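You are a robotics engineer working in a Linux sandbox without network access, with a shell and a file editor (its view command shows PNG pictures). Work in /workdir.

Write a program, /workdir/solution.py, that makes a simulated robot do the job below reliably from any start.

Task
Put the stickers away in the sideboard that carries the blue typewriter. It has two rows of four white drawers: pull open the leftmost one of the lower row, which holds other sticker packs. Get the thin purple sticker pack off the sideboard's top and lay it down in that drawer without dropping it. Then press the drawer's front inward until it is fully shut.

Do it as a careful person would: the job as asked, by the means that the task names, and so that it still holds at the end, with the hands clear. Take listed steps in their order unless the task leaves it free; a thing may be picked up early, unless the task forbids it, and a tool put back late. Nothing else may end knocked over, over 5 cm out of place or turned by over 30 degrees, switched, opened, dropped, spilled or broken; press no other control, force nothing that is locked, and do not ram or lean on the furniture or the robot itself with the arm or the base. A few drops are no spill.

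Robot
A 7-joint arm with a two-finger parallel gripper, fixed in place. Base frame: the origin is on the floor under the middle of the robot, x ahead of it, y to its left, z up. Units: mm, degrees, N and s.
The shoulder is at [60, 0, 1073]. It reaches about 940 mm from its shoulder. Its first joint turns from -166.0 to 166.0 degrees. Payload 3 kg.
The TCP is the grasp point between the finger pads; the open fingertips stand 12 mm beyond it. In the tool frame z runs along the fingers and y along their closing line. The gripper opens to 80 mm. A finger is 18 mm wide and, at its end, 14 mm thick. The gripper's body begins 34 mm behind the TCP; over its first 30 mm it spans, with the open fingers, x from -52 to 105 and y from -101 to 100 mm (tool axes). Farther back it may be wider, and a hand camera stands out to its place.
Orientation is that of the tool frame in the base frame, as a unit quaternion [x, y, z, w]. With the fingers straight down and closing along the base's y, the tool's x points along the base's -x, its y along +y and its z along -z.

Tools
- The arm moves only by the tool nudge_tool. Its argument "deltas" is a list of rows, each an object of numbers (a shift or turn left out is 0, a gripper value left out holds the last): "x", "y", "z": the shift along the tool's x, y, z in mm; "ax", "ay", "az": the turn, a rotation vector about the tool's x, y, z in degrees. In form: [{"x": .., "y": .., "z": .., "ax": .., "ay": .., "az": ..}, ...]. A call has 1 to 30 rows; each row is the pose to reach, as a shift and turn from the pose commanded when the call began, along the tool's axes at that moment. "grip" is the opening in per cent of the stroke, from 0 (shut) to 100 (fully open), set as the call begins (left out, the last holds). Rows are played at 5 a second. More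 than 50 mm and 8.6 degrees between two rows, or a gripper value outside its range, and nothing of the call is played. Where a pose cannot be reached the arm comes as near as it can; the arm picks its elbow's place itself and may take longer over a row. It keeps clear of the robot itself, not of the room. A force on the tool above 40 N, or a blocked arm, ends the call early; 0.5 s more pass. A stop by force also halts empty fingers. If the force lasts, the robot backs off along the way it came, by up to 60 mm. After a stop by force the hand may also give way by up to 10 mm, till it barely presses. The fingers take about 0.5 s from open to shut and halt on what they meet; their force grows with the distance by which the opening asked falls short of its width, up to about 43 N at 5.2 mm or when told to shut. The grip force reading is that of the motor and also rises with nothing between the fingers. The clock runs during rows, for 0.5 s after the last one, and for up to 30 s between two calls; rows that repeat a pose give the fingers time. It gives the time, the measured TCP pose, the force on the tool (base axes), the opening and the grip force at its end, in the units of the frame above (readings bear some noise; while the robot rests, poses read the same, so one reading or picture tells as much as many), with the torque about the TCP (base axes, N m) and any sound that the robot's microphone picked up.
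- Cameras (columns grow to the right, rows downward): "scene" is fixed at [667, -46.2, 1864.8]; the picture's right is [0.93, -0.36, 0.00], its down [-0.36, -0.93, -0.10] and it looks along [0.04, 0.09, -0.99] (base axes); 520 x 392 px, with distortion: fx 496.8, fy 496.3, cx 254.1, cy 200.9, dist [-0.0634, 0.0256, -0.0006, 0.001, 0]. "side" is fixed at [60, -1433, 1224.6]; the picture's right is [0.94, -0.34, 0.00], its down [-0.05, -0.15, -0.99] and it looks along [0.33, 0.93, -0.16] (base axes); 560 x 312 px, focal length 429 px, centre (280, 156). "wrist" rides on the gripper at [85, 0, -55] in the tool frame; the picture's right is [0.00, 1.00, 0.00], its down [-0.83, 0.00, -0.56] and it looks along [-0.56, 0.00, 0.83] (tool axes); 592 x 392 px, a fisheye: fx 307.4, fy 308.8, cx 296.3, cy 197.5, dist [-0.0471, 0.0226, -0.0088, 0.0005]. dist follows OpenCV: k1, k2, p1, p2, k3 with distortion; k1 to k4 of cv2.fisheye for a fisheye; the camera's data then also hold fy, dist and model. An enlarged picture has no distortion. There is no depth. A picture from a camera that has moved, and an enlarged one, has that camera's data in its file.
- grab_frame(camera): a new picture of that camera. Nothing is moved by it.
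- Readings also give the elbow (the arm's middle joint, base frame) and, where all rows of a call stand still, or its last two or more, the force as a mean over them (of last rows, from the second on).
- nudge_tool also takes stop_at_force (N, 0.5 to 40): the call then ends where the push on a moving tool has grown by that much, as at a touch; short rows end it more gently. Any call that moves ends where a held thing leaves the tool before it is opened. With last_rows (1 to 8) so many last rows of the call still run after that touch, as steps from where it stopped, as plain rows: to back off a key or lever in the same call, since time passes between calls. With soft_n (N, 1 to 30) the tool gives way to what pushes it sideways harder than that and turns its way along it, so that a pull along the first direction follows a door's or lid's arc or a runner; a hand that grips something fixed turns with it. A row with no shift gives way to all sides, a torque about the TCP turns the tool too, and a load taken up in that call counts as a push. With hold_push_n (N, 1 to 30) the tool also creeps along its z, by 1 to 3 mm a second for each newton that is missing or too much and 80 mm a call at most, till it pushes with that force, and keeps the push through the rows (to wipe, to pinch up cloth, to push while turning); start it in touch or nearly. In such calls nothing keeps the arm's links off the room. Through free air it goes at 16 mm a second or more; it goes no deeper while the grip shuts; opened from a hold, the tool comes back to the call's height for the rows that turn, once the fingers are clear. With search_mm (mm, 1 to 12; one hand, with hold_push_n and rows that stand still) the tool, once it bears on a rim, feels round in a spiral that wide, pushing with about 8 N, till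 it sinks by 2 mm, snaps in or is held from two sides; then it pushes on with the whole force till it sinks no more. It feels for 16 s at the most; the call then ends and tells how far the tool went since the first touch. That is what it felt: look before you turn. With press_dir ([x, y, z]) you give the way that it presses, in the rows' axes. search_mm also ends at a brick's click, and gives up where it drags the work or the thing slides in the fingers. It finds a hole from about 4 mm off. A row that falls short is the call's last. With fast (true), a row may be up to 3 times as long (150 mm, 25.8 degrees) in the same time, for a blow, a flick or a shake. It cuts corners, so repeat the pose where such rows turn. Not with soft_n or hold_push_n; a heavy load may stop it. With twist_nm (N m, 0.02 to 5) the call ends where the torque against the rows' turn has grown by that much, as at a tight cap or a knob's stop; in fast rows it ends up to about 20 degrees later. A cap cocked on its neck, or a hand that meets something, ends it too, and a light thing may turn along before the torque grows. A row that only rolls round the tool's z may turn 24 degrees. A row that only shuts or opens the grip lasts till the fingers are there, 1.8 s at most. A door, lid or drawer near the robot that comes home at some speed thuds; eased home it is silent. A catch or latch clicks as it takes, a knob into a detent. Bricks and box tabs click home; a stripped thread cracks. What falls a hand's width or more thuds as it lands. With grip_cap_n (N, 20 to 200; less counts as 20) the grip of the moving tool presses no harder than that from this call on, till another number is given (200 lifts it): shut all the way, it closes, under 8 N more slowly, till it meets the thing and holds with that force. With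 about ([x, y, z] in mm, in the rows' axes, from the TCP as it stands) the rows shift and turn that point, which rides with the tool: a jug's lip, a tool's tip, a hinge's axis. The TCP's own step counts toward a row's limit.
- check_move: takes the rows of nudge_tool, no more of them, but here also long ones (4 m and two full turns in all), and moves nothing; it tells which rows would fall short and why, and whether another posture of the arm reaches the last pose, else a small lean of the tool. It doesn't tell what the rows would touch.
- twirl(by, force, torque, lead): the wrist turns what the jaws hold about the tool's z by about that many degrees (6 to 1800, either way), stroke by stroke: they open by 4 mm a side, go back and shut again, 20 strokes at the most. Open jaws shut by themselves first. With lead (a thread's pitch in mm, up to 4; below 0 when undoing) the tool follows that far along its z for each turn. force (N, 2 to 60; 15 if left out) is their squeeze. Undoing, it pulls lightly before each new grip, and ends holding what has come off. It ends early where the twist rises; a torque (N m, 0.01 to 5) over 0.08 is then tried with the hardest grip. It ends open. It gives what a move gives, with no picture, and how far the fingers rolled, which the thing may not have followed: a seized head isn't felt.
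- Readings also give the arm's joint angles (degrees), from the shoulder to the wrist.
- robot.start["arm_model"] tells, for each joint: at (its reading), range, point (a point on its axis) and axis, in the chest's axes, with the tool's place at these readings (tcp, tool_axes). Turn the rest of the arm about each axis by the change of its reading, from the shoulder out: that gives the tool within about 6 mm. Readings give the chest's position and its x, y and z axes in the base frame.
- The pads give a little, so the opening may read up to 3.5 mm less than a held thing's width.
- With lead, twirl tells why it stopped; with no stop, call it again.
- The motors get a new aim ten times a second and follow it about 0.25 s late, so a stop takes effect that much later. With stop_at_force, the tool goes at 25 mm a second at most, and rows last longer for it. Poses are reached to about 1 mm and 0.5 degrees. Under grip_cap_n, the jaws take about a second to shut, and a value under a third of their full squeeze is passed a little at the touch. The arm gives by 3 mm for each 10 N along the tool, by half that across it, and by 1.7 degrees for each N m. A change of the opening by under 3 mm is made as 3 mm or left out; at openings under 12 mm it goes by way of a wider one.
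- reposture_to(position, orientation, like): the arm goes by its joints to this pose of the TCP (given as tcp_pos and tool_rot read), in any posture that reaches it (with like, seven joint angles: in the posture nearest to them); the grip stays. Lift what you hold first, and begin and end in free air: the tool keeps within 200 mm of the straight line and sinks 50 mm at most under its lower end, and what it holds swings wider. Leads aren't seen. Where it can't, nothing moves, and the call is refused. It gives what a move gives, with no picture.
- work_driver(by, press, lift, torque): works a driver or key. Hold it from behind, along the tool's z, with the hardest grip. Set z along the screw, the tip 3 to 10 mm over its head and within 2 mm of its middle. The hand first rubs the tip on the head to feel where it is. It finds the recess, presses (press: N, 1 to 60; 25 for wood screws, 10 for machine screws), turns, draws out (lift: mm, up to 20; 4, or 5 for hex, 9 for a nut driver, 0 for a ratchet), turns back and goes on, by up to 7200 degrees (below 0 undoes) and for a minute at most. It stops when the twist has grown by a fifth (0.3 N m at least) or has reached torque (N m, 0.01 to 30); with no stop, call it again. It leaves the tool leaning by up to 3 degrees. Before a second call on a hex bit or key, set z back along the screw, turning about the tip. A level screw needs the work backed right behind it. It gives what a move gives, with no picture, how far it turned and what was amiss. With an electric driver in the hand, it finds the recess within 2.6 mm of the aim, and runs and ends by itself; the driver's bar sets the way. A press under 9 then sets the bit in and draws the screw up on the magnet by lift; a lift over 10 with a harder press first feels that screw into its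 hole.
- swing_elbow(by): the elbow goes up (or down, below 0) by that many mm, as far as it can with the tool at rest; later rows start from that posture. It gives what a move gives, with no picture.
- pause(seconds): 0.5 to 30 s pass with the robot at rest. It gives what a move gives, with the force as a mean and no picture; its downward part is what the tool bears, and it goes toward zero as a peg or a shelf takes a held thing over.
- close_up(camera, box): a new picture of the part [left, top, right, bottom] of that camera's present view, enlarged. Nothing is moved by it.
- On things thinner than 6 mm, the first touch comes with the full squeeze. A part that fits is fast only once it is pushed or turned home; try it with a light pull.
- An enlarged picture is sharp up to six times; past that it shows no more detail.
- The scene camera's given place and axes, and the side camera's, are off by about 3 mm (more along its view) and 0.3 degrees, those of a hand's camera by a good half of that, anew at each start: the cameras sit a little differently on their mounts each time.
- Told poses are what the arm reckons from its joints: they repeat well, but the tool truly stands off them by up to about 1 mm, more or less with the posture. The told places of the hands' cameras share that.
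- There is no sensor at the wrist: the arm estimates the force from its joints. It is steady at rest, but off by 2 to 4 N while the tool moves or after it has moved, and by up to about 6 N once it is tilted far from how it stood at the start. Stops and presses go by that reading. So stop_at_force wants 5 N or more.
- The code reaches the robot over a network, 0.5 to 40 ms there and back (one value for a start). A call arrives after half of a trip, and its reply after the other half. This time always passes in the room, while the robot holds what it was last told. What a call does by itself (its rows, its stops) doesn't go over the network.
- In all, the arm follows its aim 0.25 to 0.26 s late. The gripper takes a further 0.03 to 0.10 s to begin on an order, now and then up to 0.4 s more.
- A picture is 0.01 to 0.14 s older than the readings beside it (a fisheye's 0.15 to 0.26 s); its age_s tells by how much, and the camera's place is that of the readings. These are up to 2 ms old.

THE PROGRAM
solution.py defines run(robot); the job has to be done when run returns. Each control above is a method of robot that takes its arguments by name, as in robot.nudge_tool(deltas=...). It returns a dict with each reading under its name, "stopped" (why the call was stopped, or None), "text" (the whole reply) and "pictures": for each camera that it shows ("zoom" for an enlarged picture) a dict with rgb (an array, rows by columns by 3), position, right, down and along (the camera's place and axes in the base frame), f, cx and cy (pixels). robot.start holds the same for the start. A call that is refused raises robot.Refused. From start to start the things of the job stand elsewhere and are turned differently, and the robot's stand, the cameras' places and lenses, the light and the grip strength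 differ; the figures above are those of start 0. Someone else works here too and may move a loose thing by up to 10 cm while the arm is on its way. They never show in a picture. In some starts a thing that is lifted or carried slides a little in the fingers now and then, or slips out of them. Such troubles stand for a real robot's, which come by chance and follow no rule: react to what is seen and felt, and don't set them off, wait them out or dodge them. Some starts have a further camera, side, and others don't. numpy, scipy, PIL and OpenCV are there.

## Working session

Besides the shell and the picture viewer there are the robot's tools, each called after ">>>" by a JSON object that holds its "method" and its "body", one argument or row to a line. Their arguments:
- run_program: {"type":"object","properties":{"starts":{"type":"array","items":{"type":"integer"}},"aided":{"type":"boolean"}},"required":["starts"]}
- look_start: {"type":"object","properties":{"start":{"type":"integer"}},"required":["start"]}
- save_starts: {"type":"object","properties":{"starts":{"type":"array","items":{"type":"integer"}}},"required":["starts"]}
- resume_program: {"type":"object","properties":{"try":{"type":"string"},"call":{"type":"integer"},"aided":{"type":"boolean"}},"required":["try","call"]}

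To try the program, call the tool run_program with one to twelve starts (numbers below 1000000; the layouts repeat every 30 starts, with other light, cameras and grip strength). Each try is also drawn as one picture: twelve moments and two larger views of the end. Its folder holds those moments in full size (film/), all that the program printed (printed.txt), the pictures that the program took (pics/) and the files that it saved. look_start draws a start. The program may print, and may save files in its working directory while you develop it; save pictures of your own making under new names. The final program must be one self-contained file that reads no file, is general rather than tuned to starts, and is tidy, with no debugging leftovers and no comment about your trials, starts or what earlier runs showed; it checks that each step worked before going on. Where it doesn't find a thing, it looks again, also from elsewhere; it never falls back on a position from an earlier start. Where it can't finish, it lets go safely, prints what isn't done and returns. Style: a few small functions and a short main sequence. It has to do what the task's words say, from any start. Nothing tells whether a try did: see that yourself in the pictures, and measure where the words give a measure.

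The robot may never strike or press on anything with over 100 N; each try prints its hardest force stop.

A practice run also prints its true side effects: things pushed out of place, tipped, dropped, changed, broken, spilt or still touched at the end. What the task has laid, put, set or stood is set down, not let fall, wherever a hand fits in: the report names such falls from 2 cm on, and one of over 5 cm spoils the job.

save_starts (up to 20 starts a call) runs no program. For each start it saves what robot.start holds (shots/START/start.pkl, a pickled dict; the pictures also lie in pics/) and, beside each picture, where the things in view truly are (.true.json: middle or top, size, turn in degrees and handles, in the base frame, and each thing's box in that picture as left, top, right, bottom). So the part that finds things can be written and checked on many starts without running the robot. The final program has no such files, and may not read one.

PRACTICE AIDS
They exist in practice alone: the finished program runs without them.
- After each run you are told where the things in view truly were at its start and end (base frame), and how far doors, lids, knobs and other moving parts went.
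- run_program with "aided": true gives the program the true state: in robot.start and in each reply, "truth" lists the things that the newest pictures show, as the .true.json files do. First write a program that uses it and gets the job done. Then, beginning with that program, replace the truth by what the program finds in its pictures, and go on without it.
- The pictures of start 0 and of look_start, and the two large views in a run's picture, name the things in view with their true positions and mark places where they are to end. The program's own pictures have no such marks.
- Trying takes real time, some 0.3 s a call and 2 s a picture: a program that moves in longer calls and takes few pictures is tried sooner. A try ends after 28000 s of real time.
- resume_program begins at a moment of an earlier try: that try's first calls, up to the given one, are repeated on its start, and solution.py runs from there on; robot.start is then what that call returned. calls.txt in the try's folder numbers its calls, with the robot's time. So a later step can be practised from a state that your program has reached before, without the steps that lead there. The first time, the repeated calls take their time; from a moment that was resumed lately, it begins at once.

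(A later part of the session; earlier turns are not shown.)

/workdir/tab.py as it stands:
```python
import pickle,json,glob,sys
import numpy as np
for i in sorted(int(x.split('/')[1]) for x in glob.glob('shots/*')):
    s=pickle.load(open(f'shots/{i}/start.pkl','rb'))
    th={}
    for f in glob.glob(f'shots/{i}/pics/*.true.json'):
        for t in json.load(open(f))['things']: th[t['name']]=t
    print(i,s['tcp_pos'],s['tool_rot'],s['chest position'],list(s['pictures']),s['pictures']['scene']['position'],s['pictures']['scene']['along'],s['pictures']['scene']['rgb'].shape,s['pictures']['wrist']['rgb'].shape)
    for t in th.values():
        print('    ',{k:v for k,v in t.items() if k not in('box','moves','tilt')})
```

View /tmp/m_scene0.png

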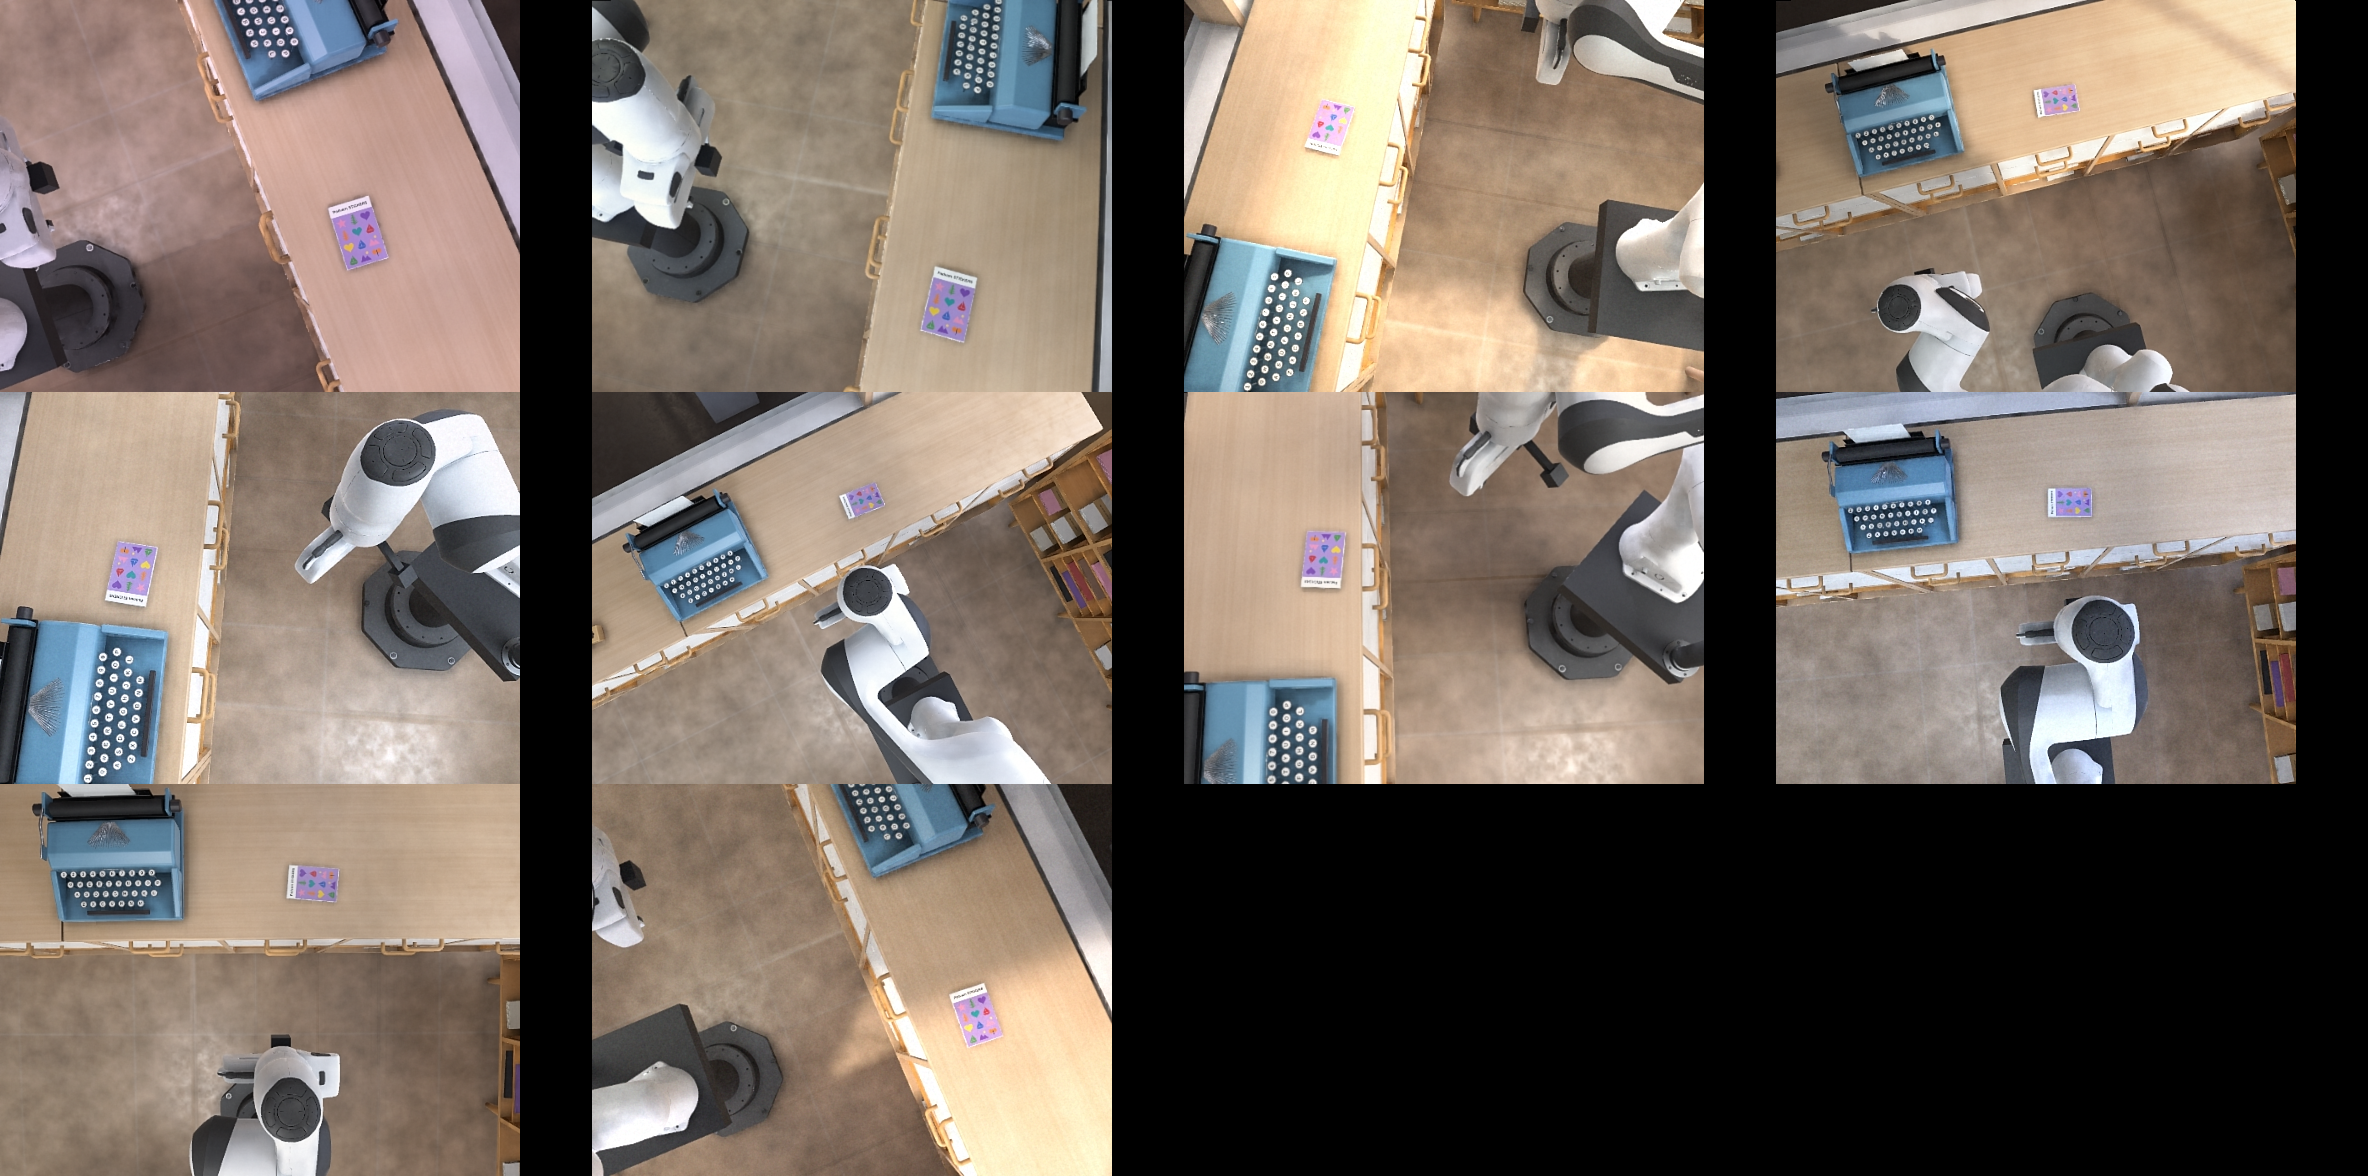

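View /tmp/m_wrist0.png

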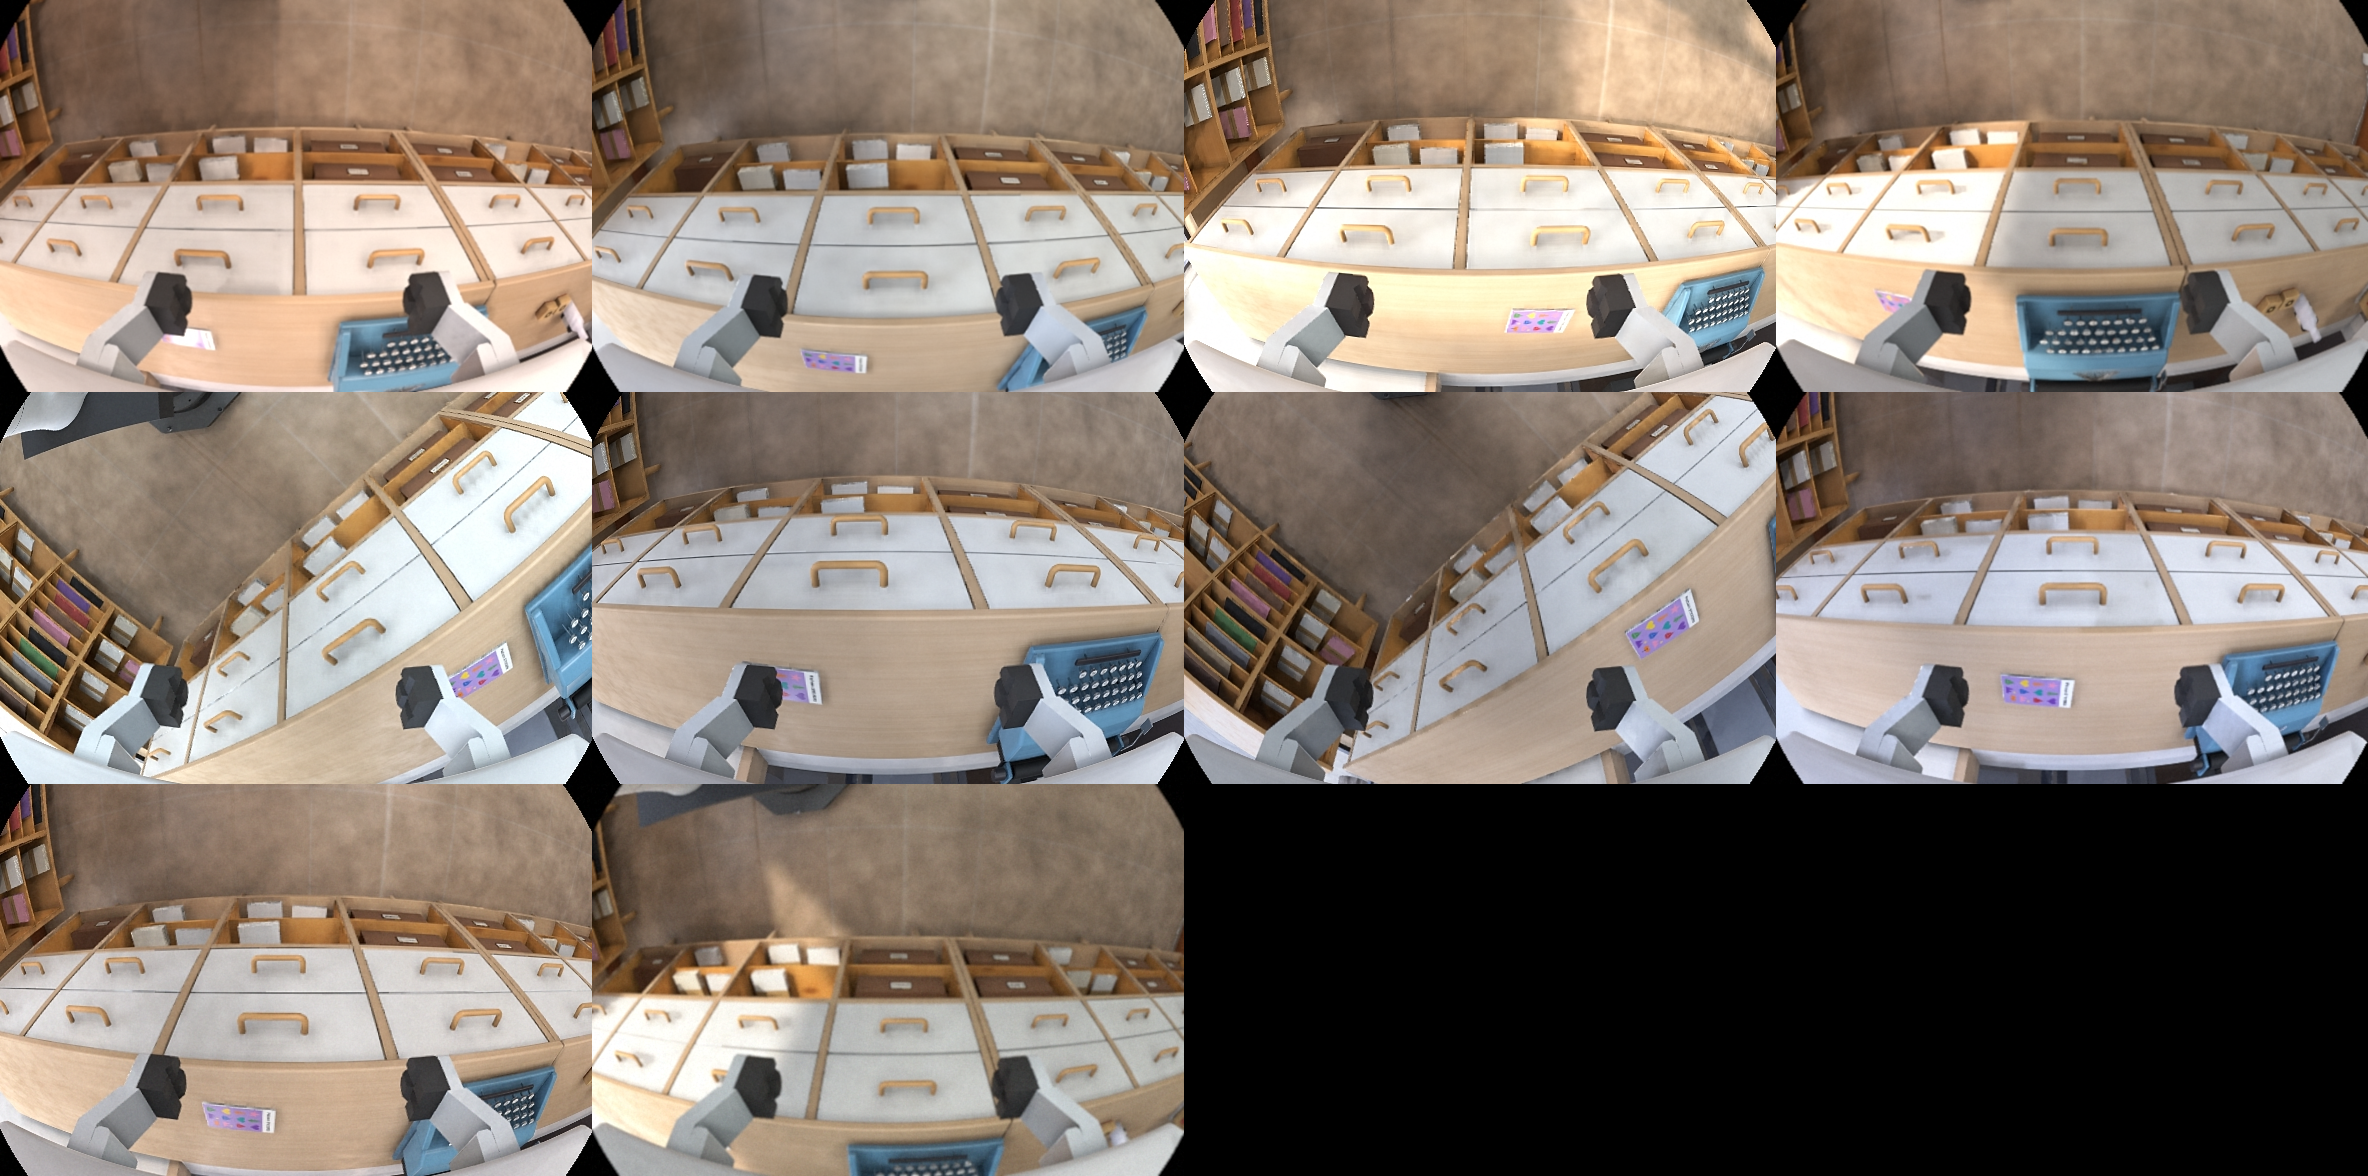

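View /tmp/m_side0.png

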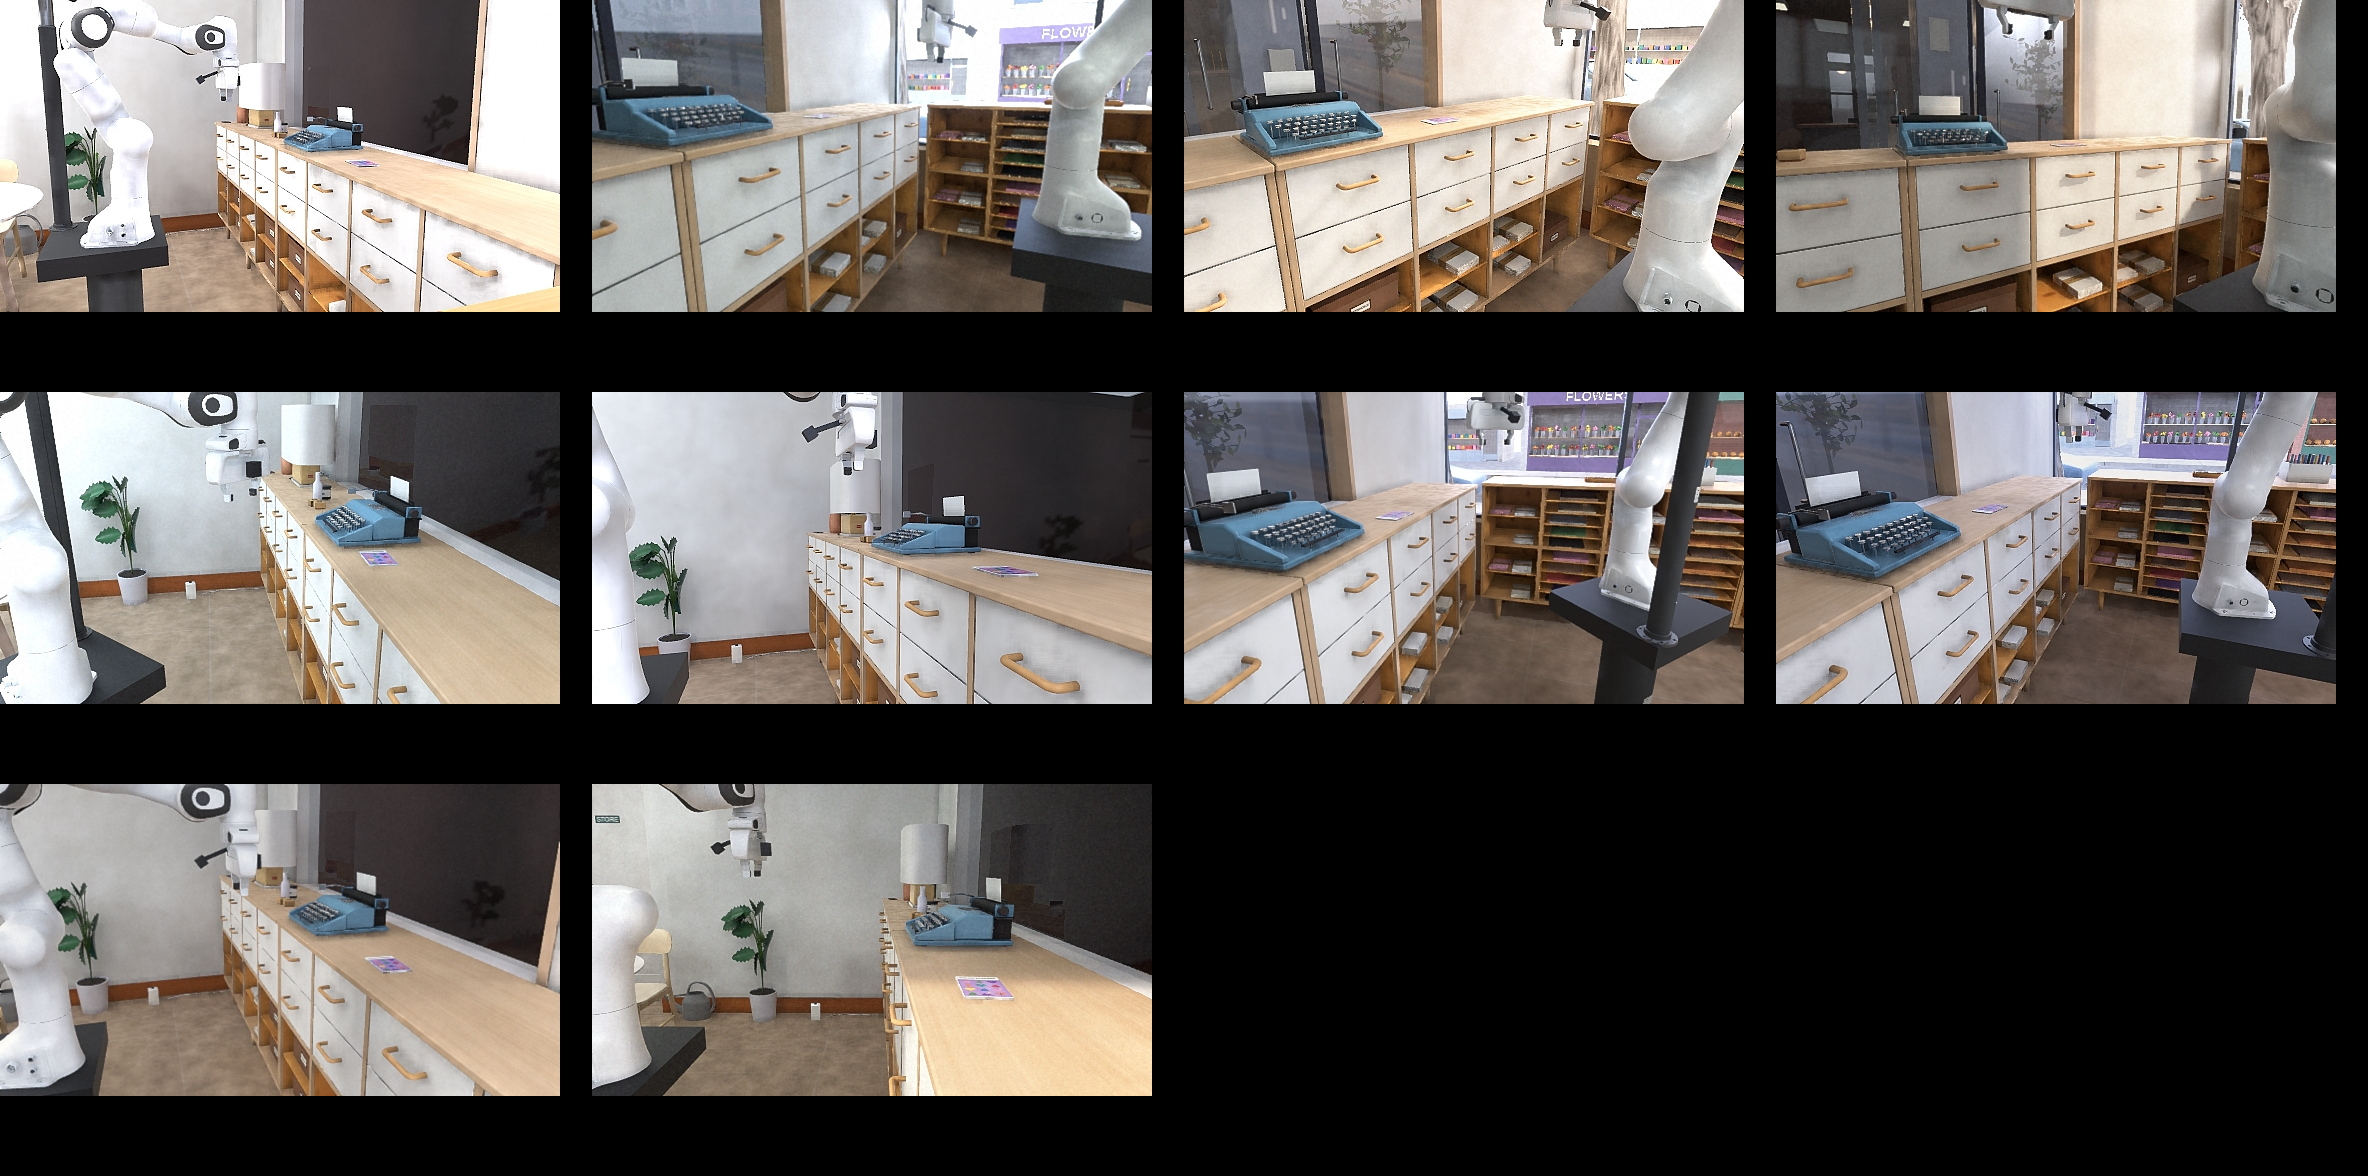

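>>> {"method": "save_starts", "body": {
  "starts": [20,21,22,23,24,25,26,27,28,29,30,31,34,36,40,43,44,46,48,49]
}}

```text
shots/20: start.pkl, pics/000_scene.true.json, pics/000_wrist.true.json, pics/000_side.true.json
shots/21: start.pkl, pics/000_scene.true.json, pics/000_wrist.true.json, pics/000_side.true.json
shots/22: start.pkl, pics/000_scene.true.json, pics/000_wrist.true.json, pics/000_side.true.json
shots/23: start.pkl, pics/000_scene.true.json, pics/000_wrist.true.json, pics/000_side.true.json
shots/24: start.pkl, pics/000_scene.true.json, pics/000_wrist.true.json, pics/000_side.true.json
shots/25: start.pkl, pics/000_scene.true.json, pics/000_wrist.true.json, pics/000_side.true.json
shots/26: start.pkl, pics/000_scene.true.json, pics/000_wrist.true.json, pics/000_side.true.json
shots/27: start.pkl, pics/000_scene.true.json, pics/000_wrist.true.json, pics/000_side.true.json
shots/28: start.pkl, pics/000_scene.true.json, pics/000_wrist.true.json, pics/000_side.true.json
shots/29: start.pkl, pics/000_scene.true.json, pics/000_wrist.true.json, pics/000_side.true.json
shots/30: start.pkl, pics/000_scene.true.json, pics/000_wrist.true.json, pics/000_side.true.json
shots/31: start.pkl, pics/000_scene.true.json, pics/000_wrist.true.json, pics/000_side.true.json
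shots/34: start.pkl, pics/000_scene.true.json, pics/000_wrist.true.json, pics/000_side.true.json
shots/36: start.pkl, pics/000_scene.true.json, pics/000_wrist.true.json, pics/000_side.true.json
shots/40: start.pkl, pics/000_scene.true.json, pics/000_wrist.true.json, pics/000_side.true.json
shots/43: start.pkl, pics/000_scene.true.json, pics/000_wrist.true.json, pics/000_side.true.json
shots/44: start.pkl, pics/000_scene.true.json, pics/000_wrist.true.json, pics/000_side.true.json
shots/46: start.pkl, pics/000_scene.true.json, pics/000_wrist.true.json, pics/000_side.true.json
shots/48: start.pkl, pics/000_scene.true.json, pics/000_wrist.true.json, pics/000_side.true.json
shots/49: start.pkl, pics/000_scene.true.json, pics/000_wrist.true.json, pics/000_side.true.json
```

```bash
cd /workdir; python3 tab.py | grep -v -E "key'|space bar" | tail -60 | cut -c1-200
python3 - <<'E'
from PIL import Image
for c in ['scene']:
    W=Image.new('RGB',(520*5,392*4))
    for k,i in enumerate(range(10,30)):
        try: W.paste(Image.open(f'/workdir/shots/{i}/pics/000_{c}.png'),(k%5*520,k//5*392))
        except Exception as e: print(e)
    W.save(f'/tmp/m_{c}1.png')
E
```

```text
20 [527.7, 46.7, 1140.2] [0.0, 1.0, 0.0, 0.0] [0.0, 0.0, 1073.0] ['scene', 'wrist', 'side'] [ 628.7   99.  1882. ] [-0.0121 -0.0069 -0.9999] (392, 520, 3) (392, 592, 3)
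     {'name': 'typewriter sideboard first lower drawer', 'centre': [860.0, 323.0, 635.0], 'handles': [[708.0, 323.0, 682.0]], 'axis': [-1.0, 0.0, 0.0], 'now': 0.0, 'shut_open': [0.0, 260.0]}
     {'name': 'sticker pack', 'centre': [860.0, 1.0, 952.0], 'size': [80.0, 120.0, 5.0], 'yaw': -5.0, 'foot_top_z': [950.0, 955.0]}
21 [419.9, -217.2, 1232.2] [0.0, 1.0, 0.0, 0.0] [0.0, 0.0, 1073.0] ['scene', 'wrist', 'side'] [ 646.1  515.7 1808.7] [-0.0688 -0.4803 -0.8744] (392, 520, 3) (392, 592, 3)
     {'name': 'typewriter sideboard first lower drawer', 'centre': [860.0, 323.0, 635.0], 'handles': [[708.0, 323.0, 682.0]], 'axis': [-1.0, 0.0, 0.0], 'now': 0.0, 'shut_open': [0.0, 260.0]}
     {'name': 'sticker pack', 'centre': [860.0, -130.0, 952.0], 'size': [80.0, 120.0, 5.0], 'yaw': -5.0, 'foot_top_z': [950.0, 955.0]}
22 [406.5, -12.6, 1228.9] [0.0, 1.0, -0.001, -0.001] [0.1, -0.0, 1072.9] ['scene', 'wrist', 'side'] [ 633.1   26.7 1873.7] [-0.0443  0.0741 -0.9963] (392, 520, 3) (392, 592, 3)
     {'name': 'typewriter sideboard first lower drawer', 'centre': [860.0, 323.0, 635.0], 'handles': [[708.0, 323.0, 682.0]], 'axis': [-1.0, 0.0, 0.0], 'now': 0.0, 'shut_open': [0.0, 260.0]}
     {'name': 'sticker pack', 'centre': [778.0, -30.0, 952.0], 'size': [80.0, 120.0, 5.0], 'yaw': -5.0, 'foot_top_z': [950.0, 955.0]}
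23 [259.6, 371.1, 1174.0] [-0.001, 1.0, -0.001, 0.001] [-0.1, 0.0, 1072.9] ['scene', 'wrist', 'side'] [ 400.4 -103.2 1817.2] [ 0.2628  0.2244 -0.9384] (392, 520, 3) (392, 592, 3)
     {'name': 'typewriter sideboard first lower drawer', 'centre': [860.0, 373.0, 635.0], 'handles': [[708.0, 373.0, 682.0]], 'axis': [-1.0, 0.0, 0.0], 'now': 0.0, 'shut_open': [0.0, 260.0]}
     {'name': 'sticker pack', 'centre': [860.0, -93.0, 952.0], 'size': [80.0, 120.0, 5.0], 'yaw': -5.0, 'foot_top_z': [950.0, 955.0]}
24 [432.9, -50.1, 1149.3] [0.0, 1.0, 0.0, 0.0] [-0.1, -0.3, 1072.9] ['scene', 'wrist', 'side'] [ 344.5 -594.2 1815.9] [ 0.1589  0.2418 -0.9572] (392, 520, 3) (392, 592, 3)
     {'name': 'typewriter sideboard first lower drawer', 'centre': [837.0, -379.0, 635.0], 'handles': [[729.0, -272.0, 682.0]], 'axis': [-0.71, 0.71, 0.0], 'now': 0.0, 'shut_open': [0.0, 260.0]}
     {'name': 'sticker pack', 'centre': [560.0, -602.0, 952.0], 'size': [80.0, 120.0, 5.0], 'yaw': -50.0, 'foot_top_z': [950.0, 955.0]}
25 [364.1, 343.7, 1134.8] [0.0, 1.0, -0.001, -0.002] [-0.0, 0.3, 1073.3] ['scene', 'wrist', 'side'] [ 479.9  -27.1 1863.7] [ 0.1593  0.0654 -0.9851] (392, 520, 3) (392, 592, 3)
     {'name': 'typewriter sideboard first lower drawer', 'centre': [860.0, 323.0, 635.0], 'handles': [[708.0, 323.0, 682.0]], 'axis': [-1.0, 0.0, 0.0], 'now': 0.0, 'shut_open': [0.0, 260.0]}
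     {'name': 'sticker pack', 'centre': [860.0, -141.0, 952.0], 'size': [80.0, 120.0, 5.0], 'yaw': -5.0, 'foot_top_z': [950.0, 955.0]}
26 [347.2, 288.0, 1226.6] [0.0, 1.0, 0.0, 0.001] [0.0, 0.1, 1073.0] ['scene', 'wrist', 'side'] [ 485.5 -139.6 1856.9] [ 0.1105  0.1656 -0.98  ] (392, 520, 3) (392, 592, 3)
     {'name': 'typewriter sideboard first lower drawer', 'centre': [810.0, 273.0, 635.0], 'handles': [[658.0, 273.0, 682.0]], 'axis': [-1.0, 0.0, 0.0], 'now': 0.0, 'shut_open': [0.0, 260.0]}
     {'name': 'sticker pack', 'centre': [810.0, -175.0, 952.0], 'size': [80.0, 120.0, 5.0], 'yaw': -5.0, 'foot_top_z': [950.0, 955.0]}
27 [383.7, -182.4, 1197.9] [0.0, 1.0, 0.0, 0.0] [-0.1, -0.1, 1073.1] ['scene', 'wrist', 'side'] [ 278.1  303.4 1806.3] [ 0.3221 -0.2213 -0.9205] (392, 520, 3) (392, 592, 3)
     {'name': 'typewriter sideboard first lower drawer', 'centre': [860.0, 323.0, 635.0], 'handles': [[708.0, 323.0, 682.0]], 'axis': [-1.0, 0.0, 0.0], 'now': 0.0, 'shut_open': [0.0, 260.0]}
     {'name': 'sticker pack', 'centre': [760.0, -30.0, 952.0], 'size': [80.0, 120.0, 5.0], 'yaw': -5.0, 'foot_top_z': [950.0, 955.0]}
28 [484.9, -88.6, 1217.1] [0.0, 1.0, 0.0, 0.001] [0.1, 0.0, 1072.9] ['scene', 'wrist', 'side'] [ 440.3  324.2 1866. ] [ 0.1403 -0.2653 -0.9539] (392, 520, 3) (392, 592, 3)
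     {'name': 'typewriter sideboard first lower drawer', 'centre': [810.0, 373.0, 635.0], 'handles': [[658.0, 373.0, 682.0]], 'axis': [-1.0, 0.0, 0.0], 'now': 0.0, 'shut_open': [0.0, 260.0]}
     {'name': 'sticker pack', 'centre': [810.0, -69.0, 952.0], 'size': [80.0, 120.0, 5.0], 'yaw': -5.0, 'foot_top_z': [950.0, 955.0]}
29 [316.5, 254.1, 1143.9] [0.0, 1.0, 0.0, 0.0] [-0.1, 0.2, 1073.2] ['scene', 'wrist', 'side'] [ 273.8 -216.5 2138.6] [ 0.2498  0.2386 -0.9384] (392, 520, 3) (392, 592, 3)
     {'name': 'typewriter sideboard first lower drawer', 'centre': [860.0, 273.0, 635.0], 'handles': [[708.0, 273.0, 682.0]], 'axis': [-1.0, 0.0, 0.0], 'now': 0.0, 'shut_open': [0.0, 260.0]}
     {'name': 'sticker pack', 'centre': [802.0, -80.0, 952.0], 'size': [80.0, 120.0, 5.0], 'yaw': -5.0, 'foot_top_z': [950.0, 955.0]}
30 [396.7, 320.7, 1164.6] [0.001, 1.0, 0.0, 0.0] [0.1, -0.0, 1073.0] ['scene', 'wrist', 'side'] [ 612.4  -55.7 1863.1] [ 0.0152  0.1228 -0.9923] (392, 520, 3) (392, 592, 3)
     {'name': 'typewriter sideboard first lower drawer', 'centre': [860.0, 323.0, 635.0], 'handles': [[708.0, 323.0, 682.0]], 'axis': [-1.0, 0.0, 0.0], 'now': 0.0, 'shut_open': [0.0, 260.0]}
     {'name': 'sticker pack', 'centre': [860.0, -88.0, 952.0], 'size': [80.0, 120.0, 5.0], 'yaw': -5.0, 'foot_top_z': [950.0, 955.0]}
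31 [518.3, 64.3, 1153.7] [0.001, 1.0, 0.0, 0.0] [-0.1, -0.1, 1072.7] ['scene', 'wrist', 'side'] [ 651.8    7.1 1881.9] [ 0.0175 -0.0131 -0.9998] (392, 520, 3) (392, 592, 3)
     {'name': 'typewriter sideboard first lower drawer', 'centre': [860.0, 323.0, 635.0], 'handles': [[708.0, 323.0, 682.0]], 'axis': [-1.0, 0.0, 0.0], 'now': 0.0, 'shut_open': [0.0, 260.0]}
     {'name': 'sticker pack', 'centre': [860.0, -152.0, 952.0], 'size': [80.0, 120.0, 5.0], 'yaw': -5.0, 'foot_top_z': [950.0, 955.0]}
34 [401.7, 280.7, 1232.8] [-0.001, 1.0, 0.0, 0.001] [-0.1, -0.0, 1072.9] ['scene', 'wrist', 'side'] [ 271.1  401.5 1861.7] [ 0.0144  0.2183 -0.9758] (392, 520, 3) (392, 592, 3)
     {'name': 'typewriter sideboard first lower drawer', 'centre': [344.0, 872.0, 635.0], 'handles': [[237.0, 764.0, 682.0]], 'axis': [-0.71, -0.71, 0.0], 'now': 0.0, 'shut_open': [0.0, 260.0]}
     {'name': 'sticker pack', 'centre': [500.0, 716.0, 952.0], 'size': [80.0, 120.0, 5.0], 'yaw': 40.0, 'foot_top_z': [950.0, 955.0]}
36 [-52.9, 377.8, 1229.2] [0.001, 1.0, 0.0, 0.0] [0.0, 0.0, 1073.0] ['scene', 'wrist', 'side'] [ 306.   320.6 1845.3] [ 0.0132  0.2388 -0.971 ] (392, 520, 3) (392, 592, 3)
     {'name': 'typewriter sideboard first lower drawer', 'centre': [344.0, 872.0, 635.0], 'handles': [[236.0, 765.0, 682.0]], 'axis': [-0.71, -0.71, 0.0], 'now': 0.0, 'shut_open': [0.0, 260.0]}
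     {'name': 'sticker pack', 'centre': [554.0, 583.0, 952.0], 'size': [80.0, 120.0, 5.0], 'yaw': 40.0, 'foot_top_z': [950.0, 955.0]}
40 [-110.4, 472.3, 1140.3] [0.0, 1.0, -0.001, 0.0] [-0.1, -0.1, 1073.0] ['scene', 'wrist', 'side'] [ 371.5  298.  1873.2] [ 0.079   0.2274 -0.9706] (392, 520, 3) (392, 592, 3)
     {'name': 'typewriter sideboard first lower drawer', 'centre': [415.0, 872.0, 635.0], 'handles': [[308.0, 764.0, 682.0]], 'axis': [-0.71, -0.71, 0.0], 'now': 0.0, 'shut_open': [0.0, 260.0]}
     {'name': 'sticker pack', 'centre': [740.0, 547.0, 952.0], 'size': [80.0, 120.0, 5.0], 'yaw': 40.0, 'foot_top_z': [950.0, 955.0]}
43 [447.6, 238.8, 1221.4] [0.0, 1.0, 0.0, 0.0] [0.0, 0.2, 1073.1] ['scene', 'wrist', 'side'] [ 670.2  -59.9 1850. ] [-0.0445  0.1785 -0.9829] (392, 520, 3) (392, 592, 3)
     {'name': 'typewriter sideboard first lower drawer', 'centre': [860.0, 323.0, 635.0], 'handles': [[708.0, 323.0, 682.0]], 'axis': [-1.0, 0.0, 0.0], 'now': 0.0, 'shut_open': [0.0, 260.0]}
     {'name': 'sticker pack', 'centre': [860.0, 8.0, 952.0], 'size': [80.0, 120.0, 5.0], 'yaw': -5.0, 'foot_top_z': [950.0, 955.0]}
44 [401.1, 87.8, 1217.7] [0.0, 1.0, 0.0, 0.0] [0.0, 0.1, 1073.1] ['scene', 'wrist', 'side'] [ 369.1  379.9 1855. ] [ 0.202  -0.2714 -0.941 ] (392, 520, 3) (392, 592, 3)
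     {'name': 'typewriter sideboard first lower drawer', 'centre': [810.0, 323.0, 635.0], 'handles': [[658.0, 323.0, 682.0]], 'axis': [-1.0, 0.0, 0.0], 'now': 0.0, 'shut_open': [0.0, 260.0]}
     {'name': 'sticker pack', 'centre': [810.0, 95.0, 952.0], 'size': [80.0, 120.0, 5.0], 'yaw': -5.0, 'foot_top_z': [950.0, 955.0]}
46 [329.1, 184.2, 1225.7] [0.0, 1.0, 0.0, 0.0] [-0.0, -0.2, 1072.9] ['scene', 'wrist', 'side'] [ 673.6   60.8 1878.9] [-0.0529  0.0396 -0.9978] (392, 520, 3) (392, 592, 3)
     {'name': 'typewriter sideboard first lower drawer', 'centre': [910.0, 323.0, 635.0], 'handles': [[758.0, 323.0, 682.0]], 'axis': [-1.0, 0.0, 0.0], 'now': 0.0, 'shut_open': [0.0, 260.0]}
     {'name': 'sticker pack', 'centre': [830.0, -30.0, 952.0], 'size': [80.0, 120.0, 5.0], 'yaw': -5.0, 'foot_top_z': [950.0, 955.0]}
48 [385.5, 59.7, 1157.6] [0.0, 1.0, 0.0, 0.0] [-0.1, 0.1, 1072.9] ['scene', 'wrist', 'side'] [ 456.4   33.6 1858.5] [ 0.1488  0.0659 -0.9867] (392, 520, 3) (392, 592, 3)
     {'name': 'typewriter sideboard first lower drawer', 'centre': [860.0, 323.0, 635.0], 'handles': [[708.0, 323.0, 682.0]], 'axis': [-1.0, 0.0, 0.0], 'now': 0.0, 'shut_open': [0.0, 260.0]}
     {'name': 'sticker pack', 'centre': [800.0, -30.0, 952.0], 'size': [80.0, 120.0, 5.0], 'yaw': -5.0, 'foot_top_z': [950.0, 955.0]}
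49 [403.3, 327.3, 1153.4] [-0.001, 1.0, 0.0, 0.0] [0.1, 0.1, 1073.0] ['scene', 'wrist', 'side'] [ 307.1  520.9 1880.4] [ 0.045   0.0867 -0.9952] (392, 520, 3) (392, 592, 3)
     {'name': 'typewriter sideboard first lower drawer', 'centre': [415.0, 872.0, 635.0], 'handles': [[308.0, 764.0, 682.0]], 'axis': [-0.71, -0.71, 0.0], 'now': 0.0, 'shut_open': [0.0, 260.0]}
     {'name': 'sticker pack', 'centre': [552.0, 735.0, 952.0], 'size': [80.0, 120.0, 5.0], 'yaw': 40.0, 'foot_top_z': [950.0, 955.0]}
```

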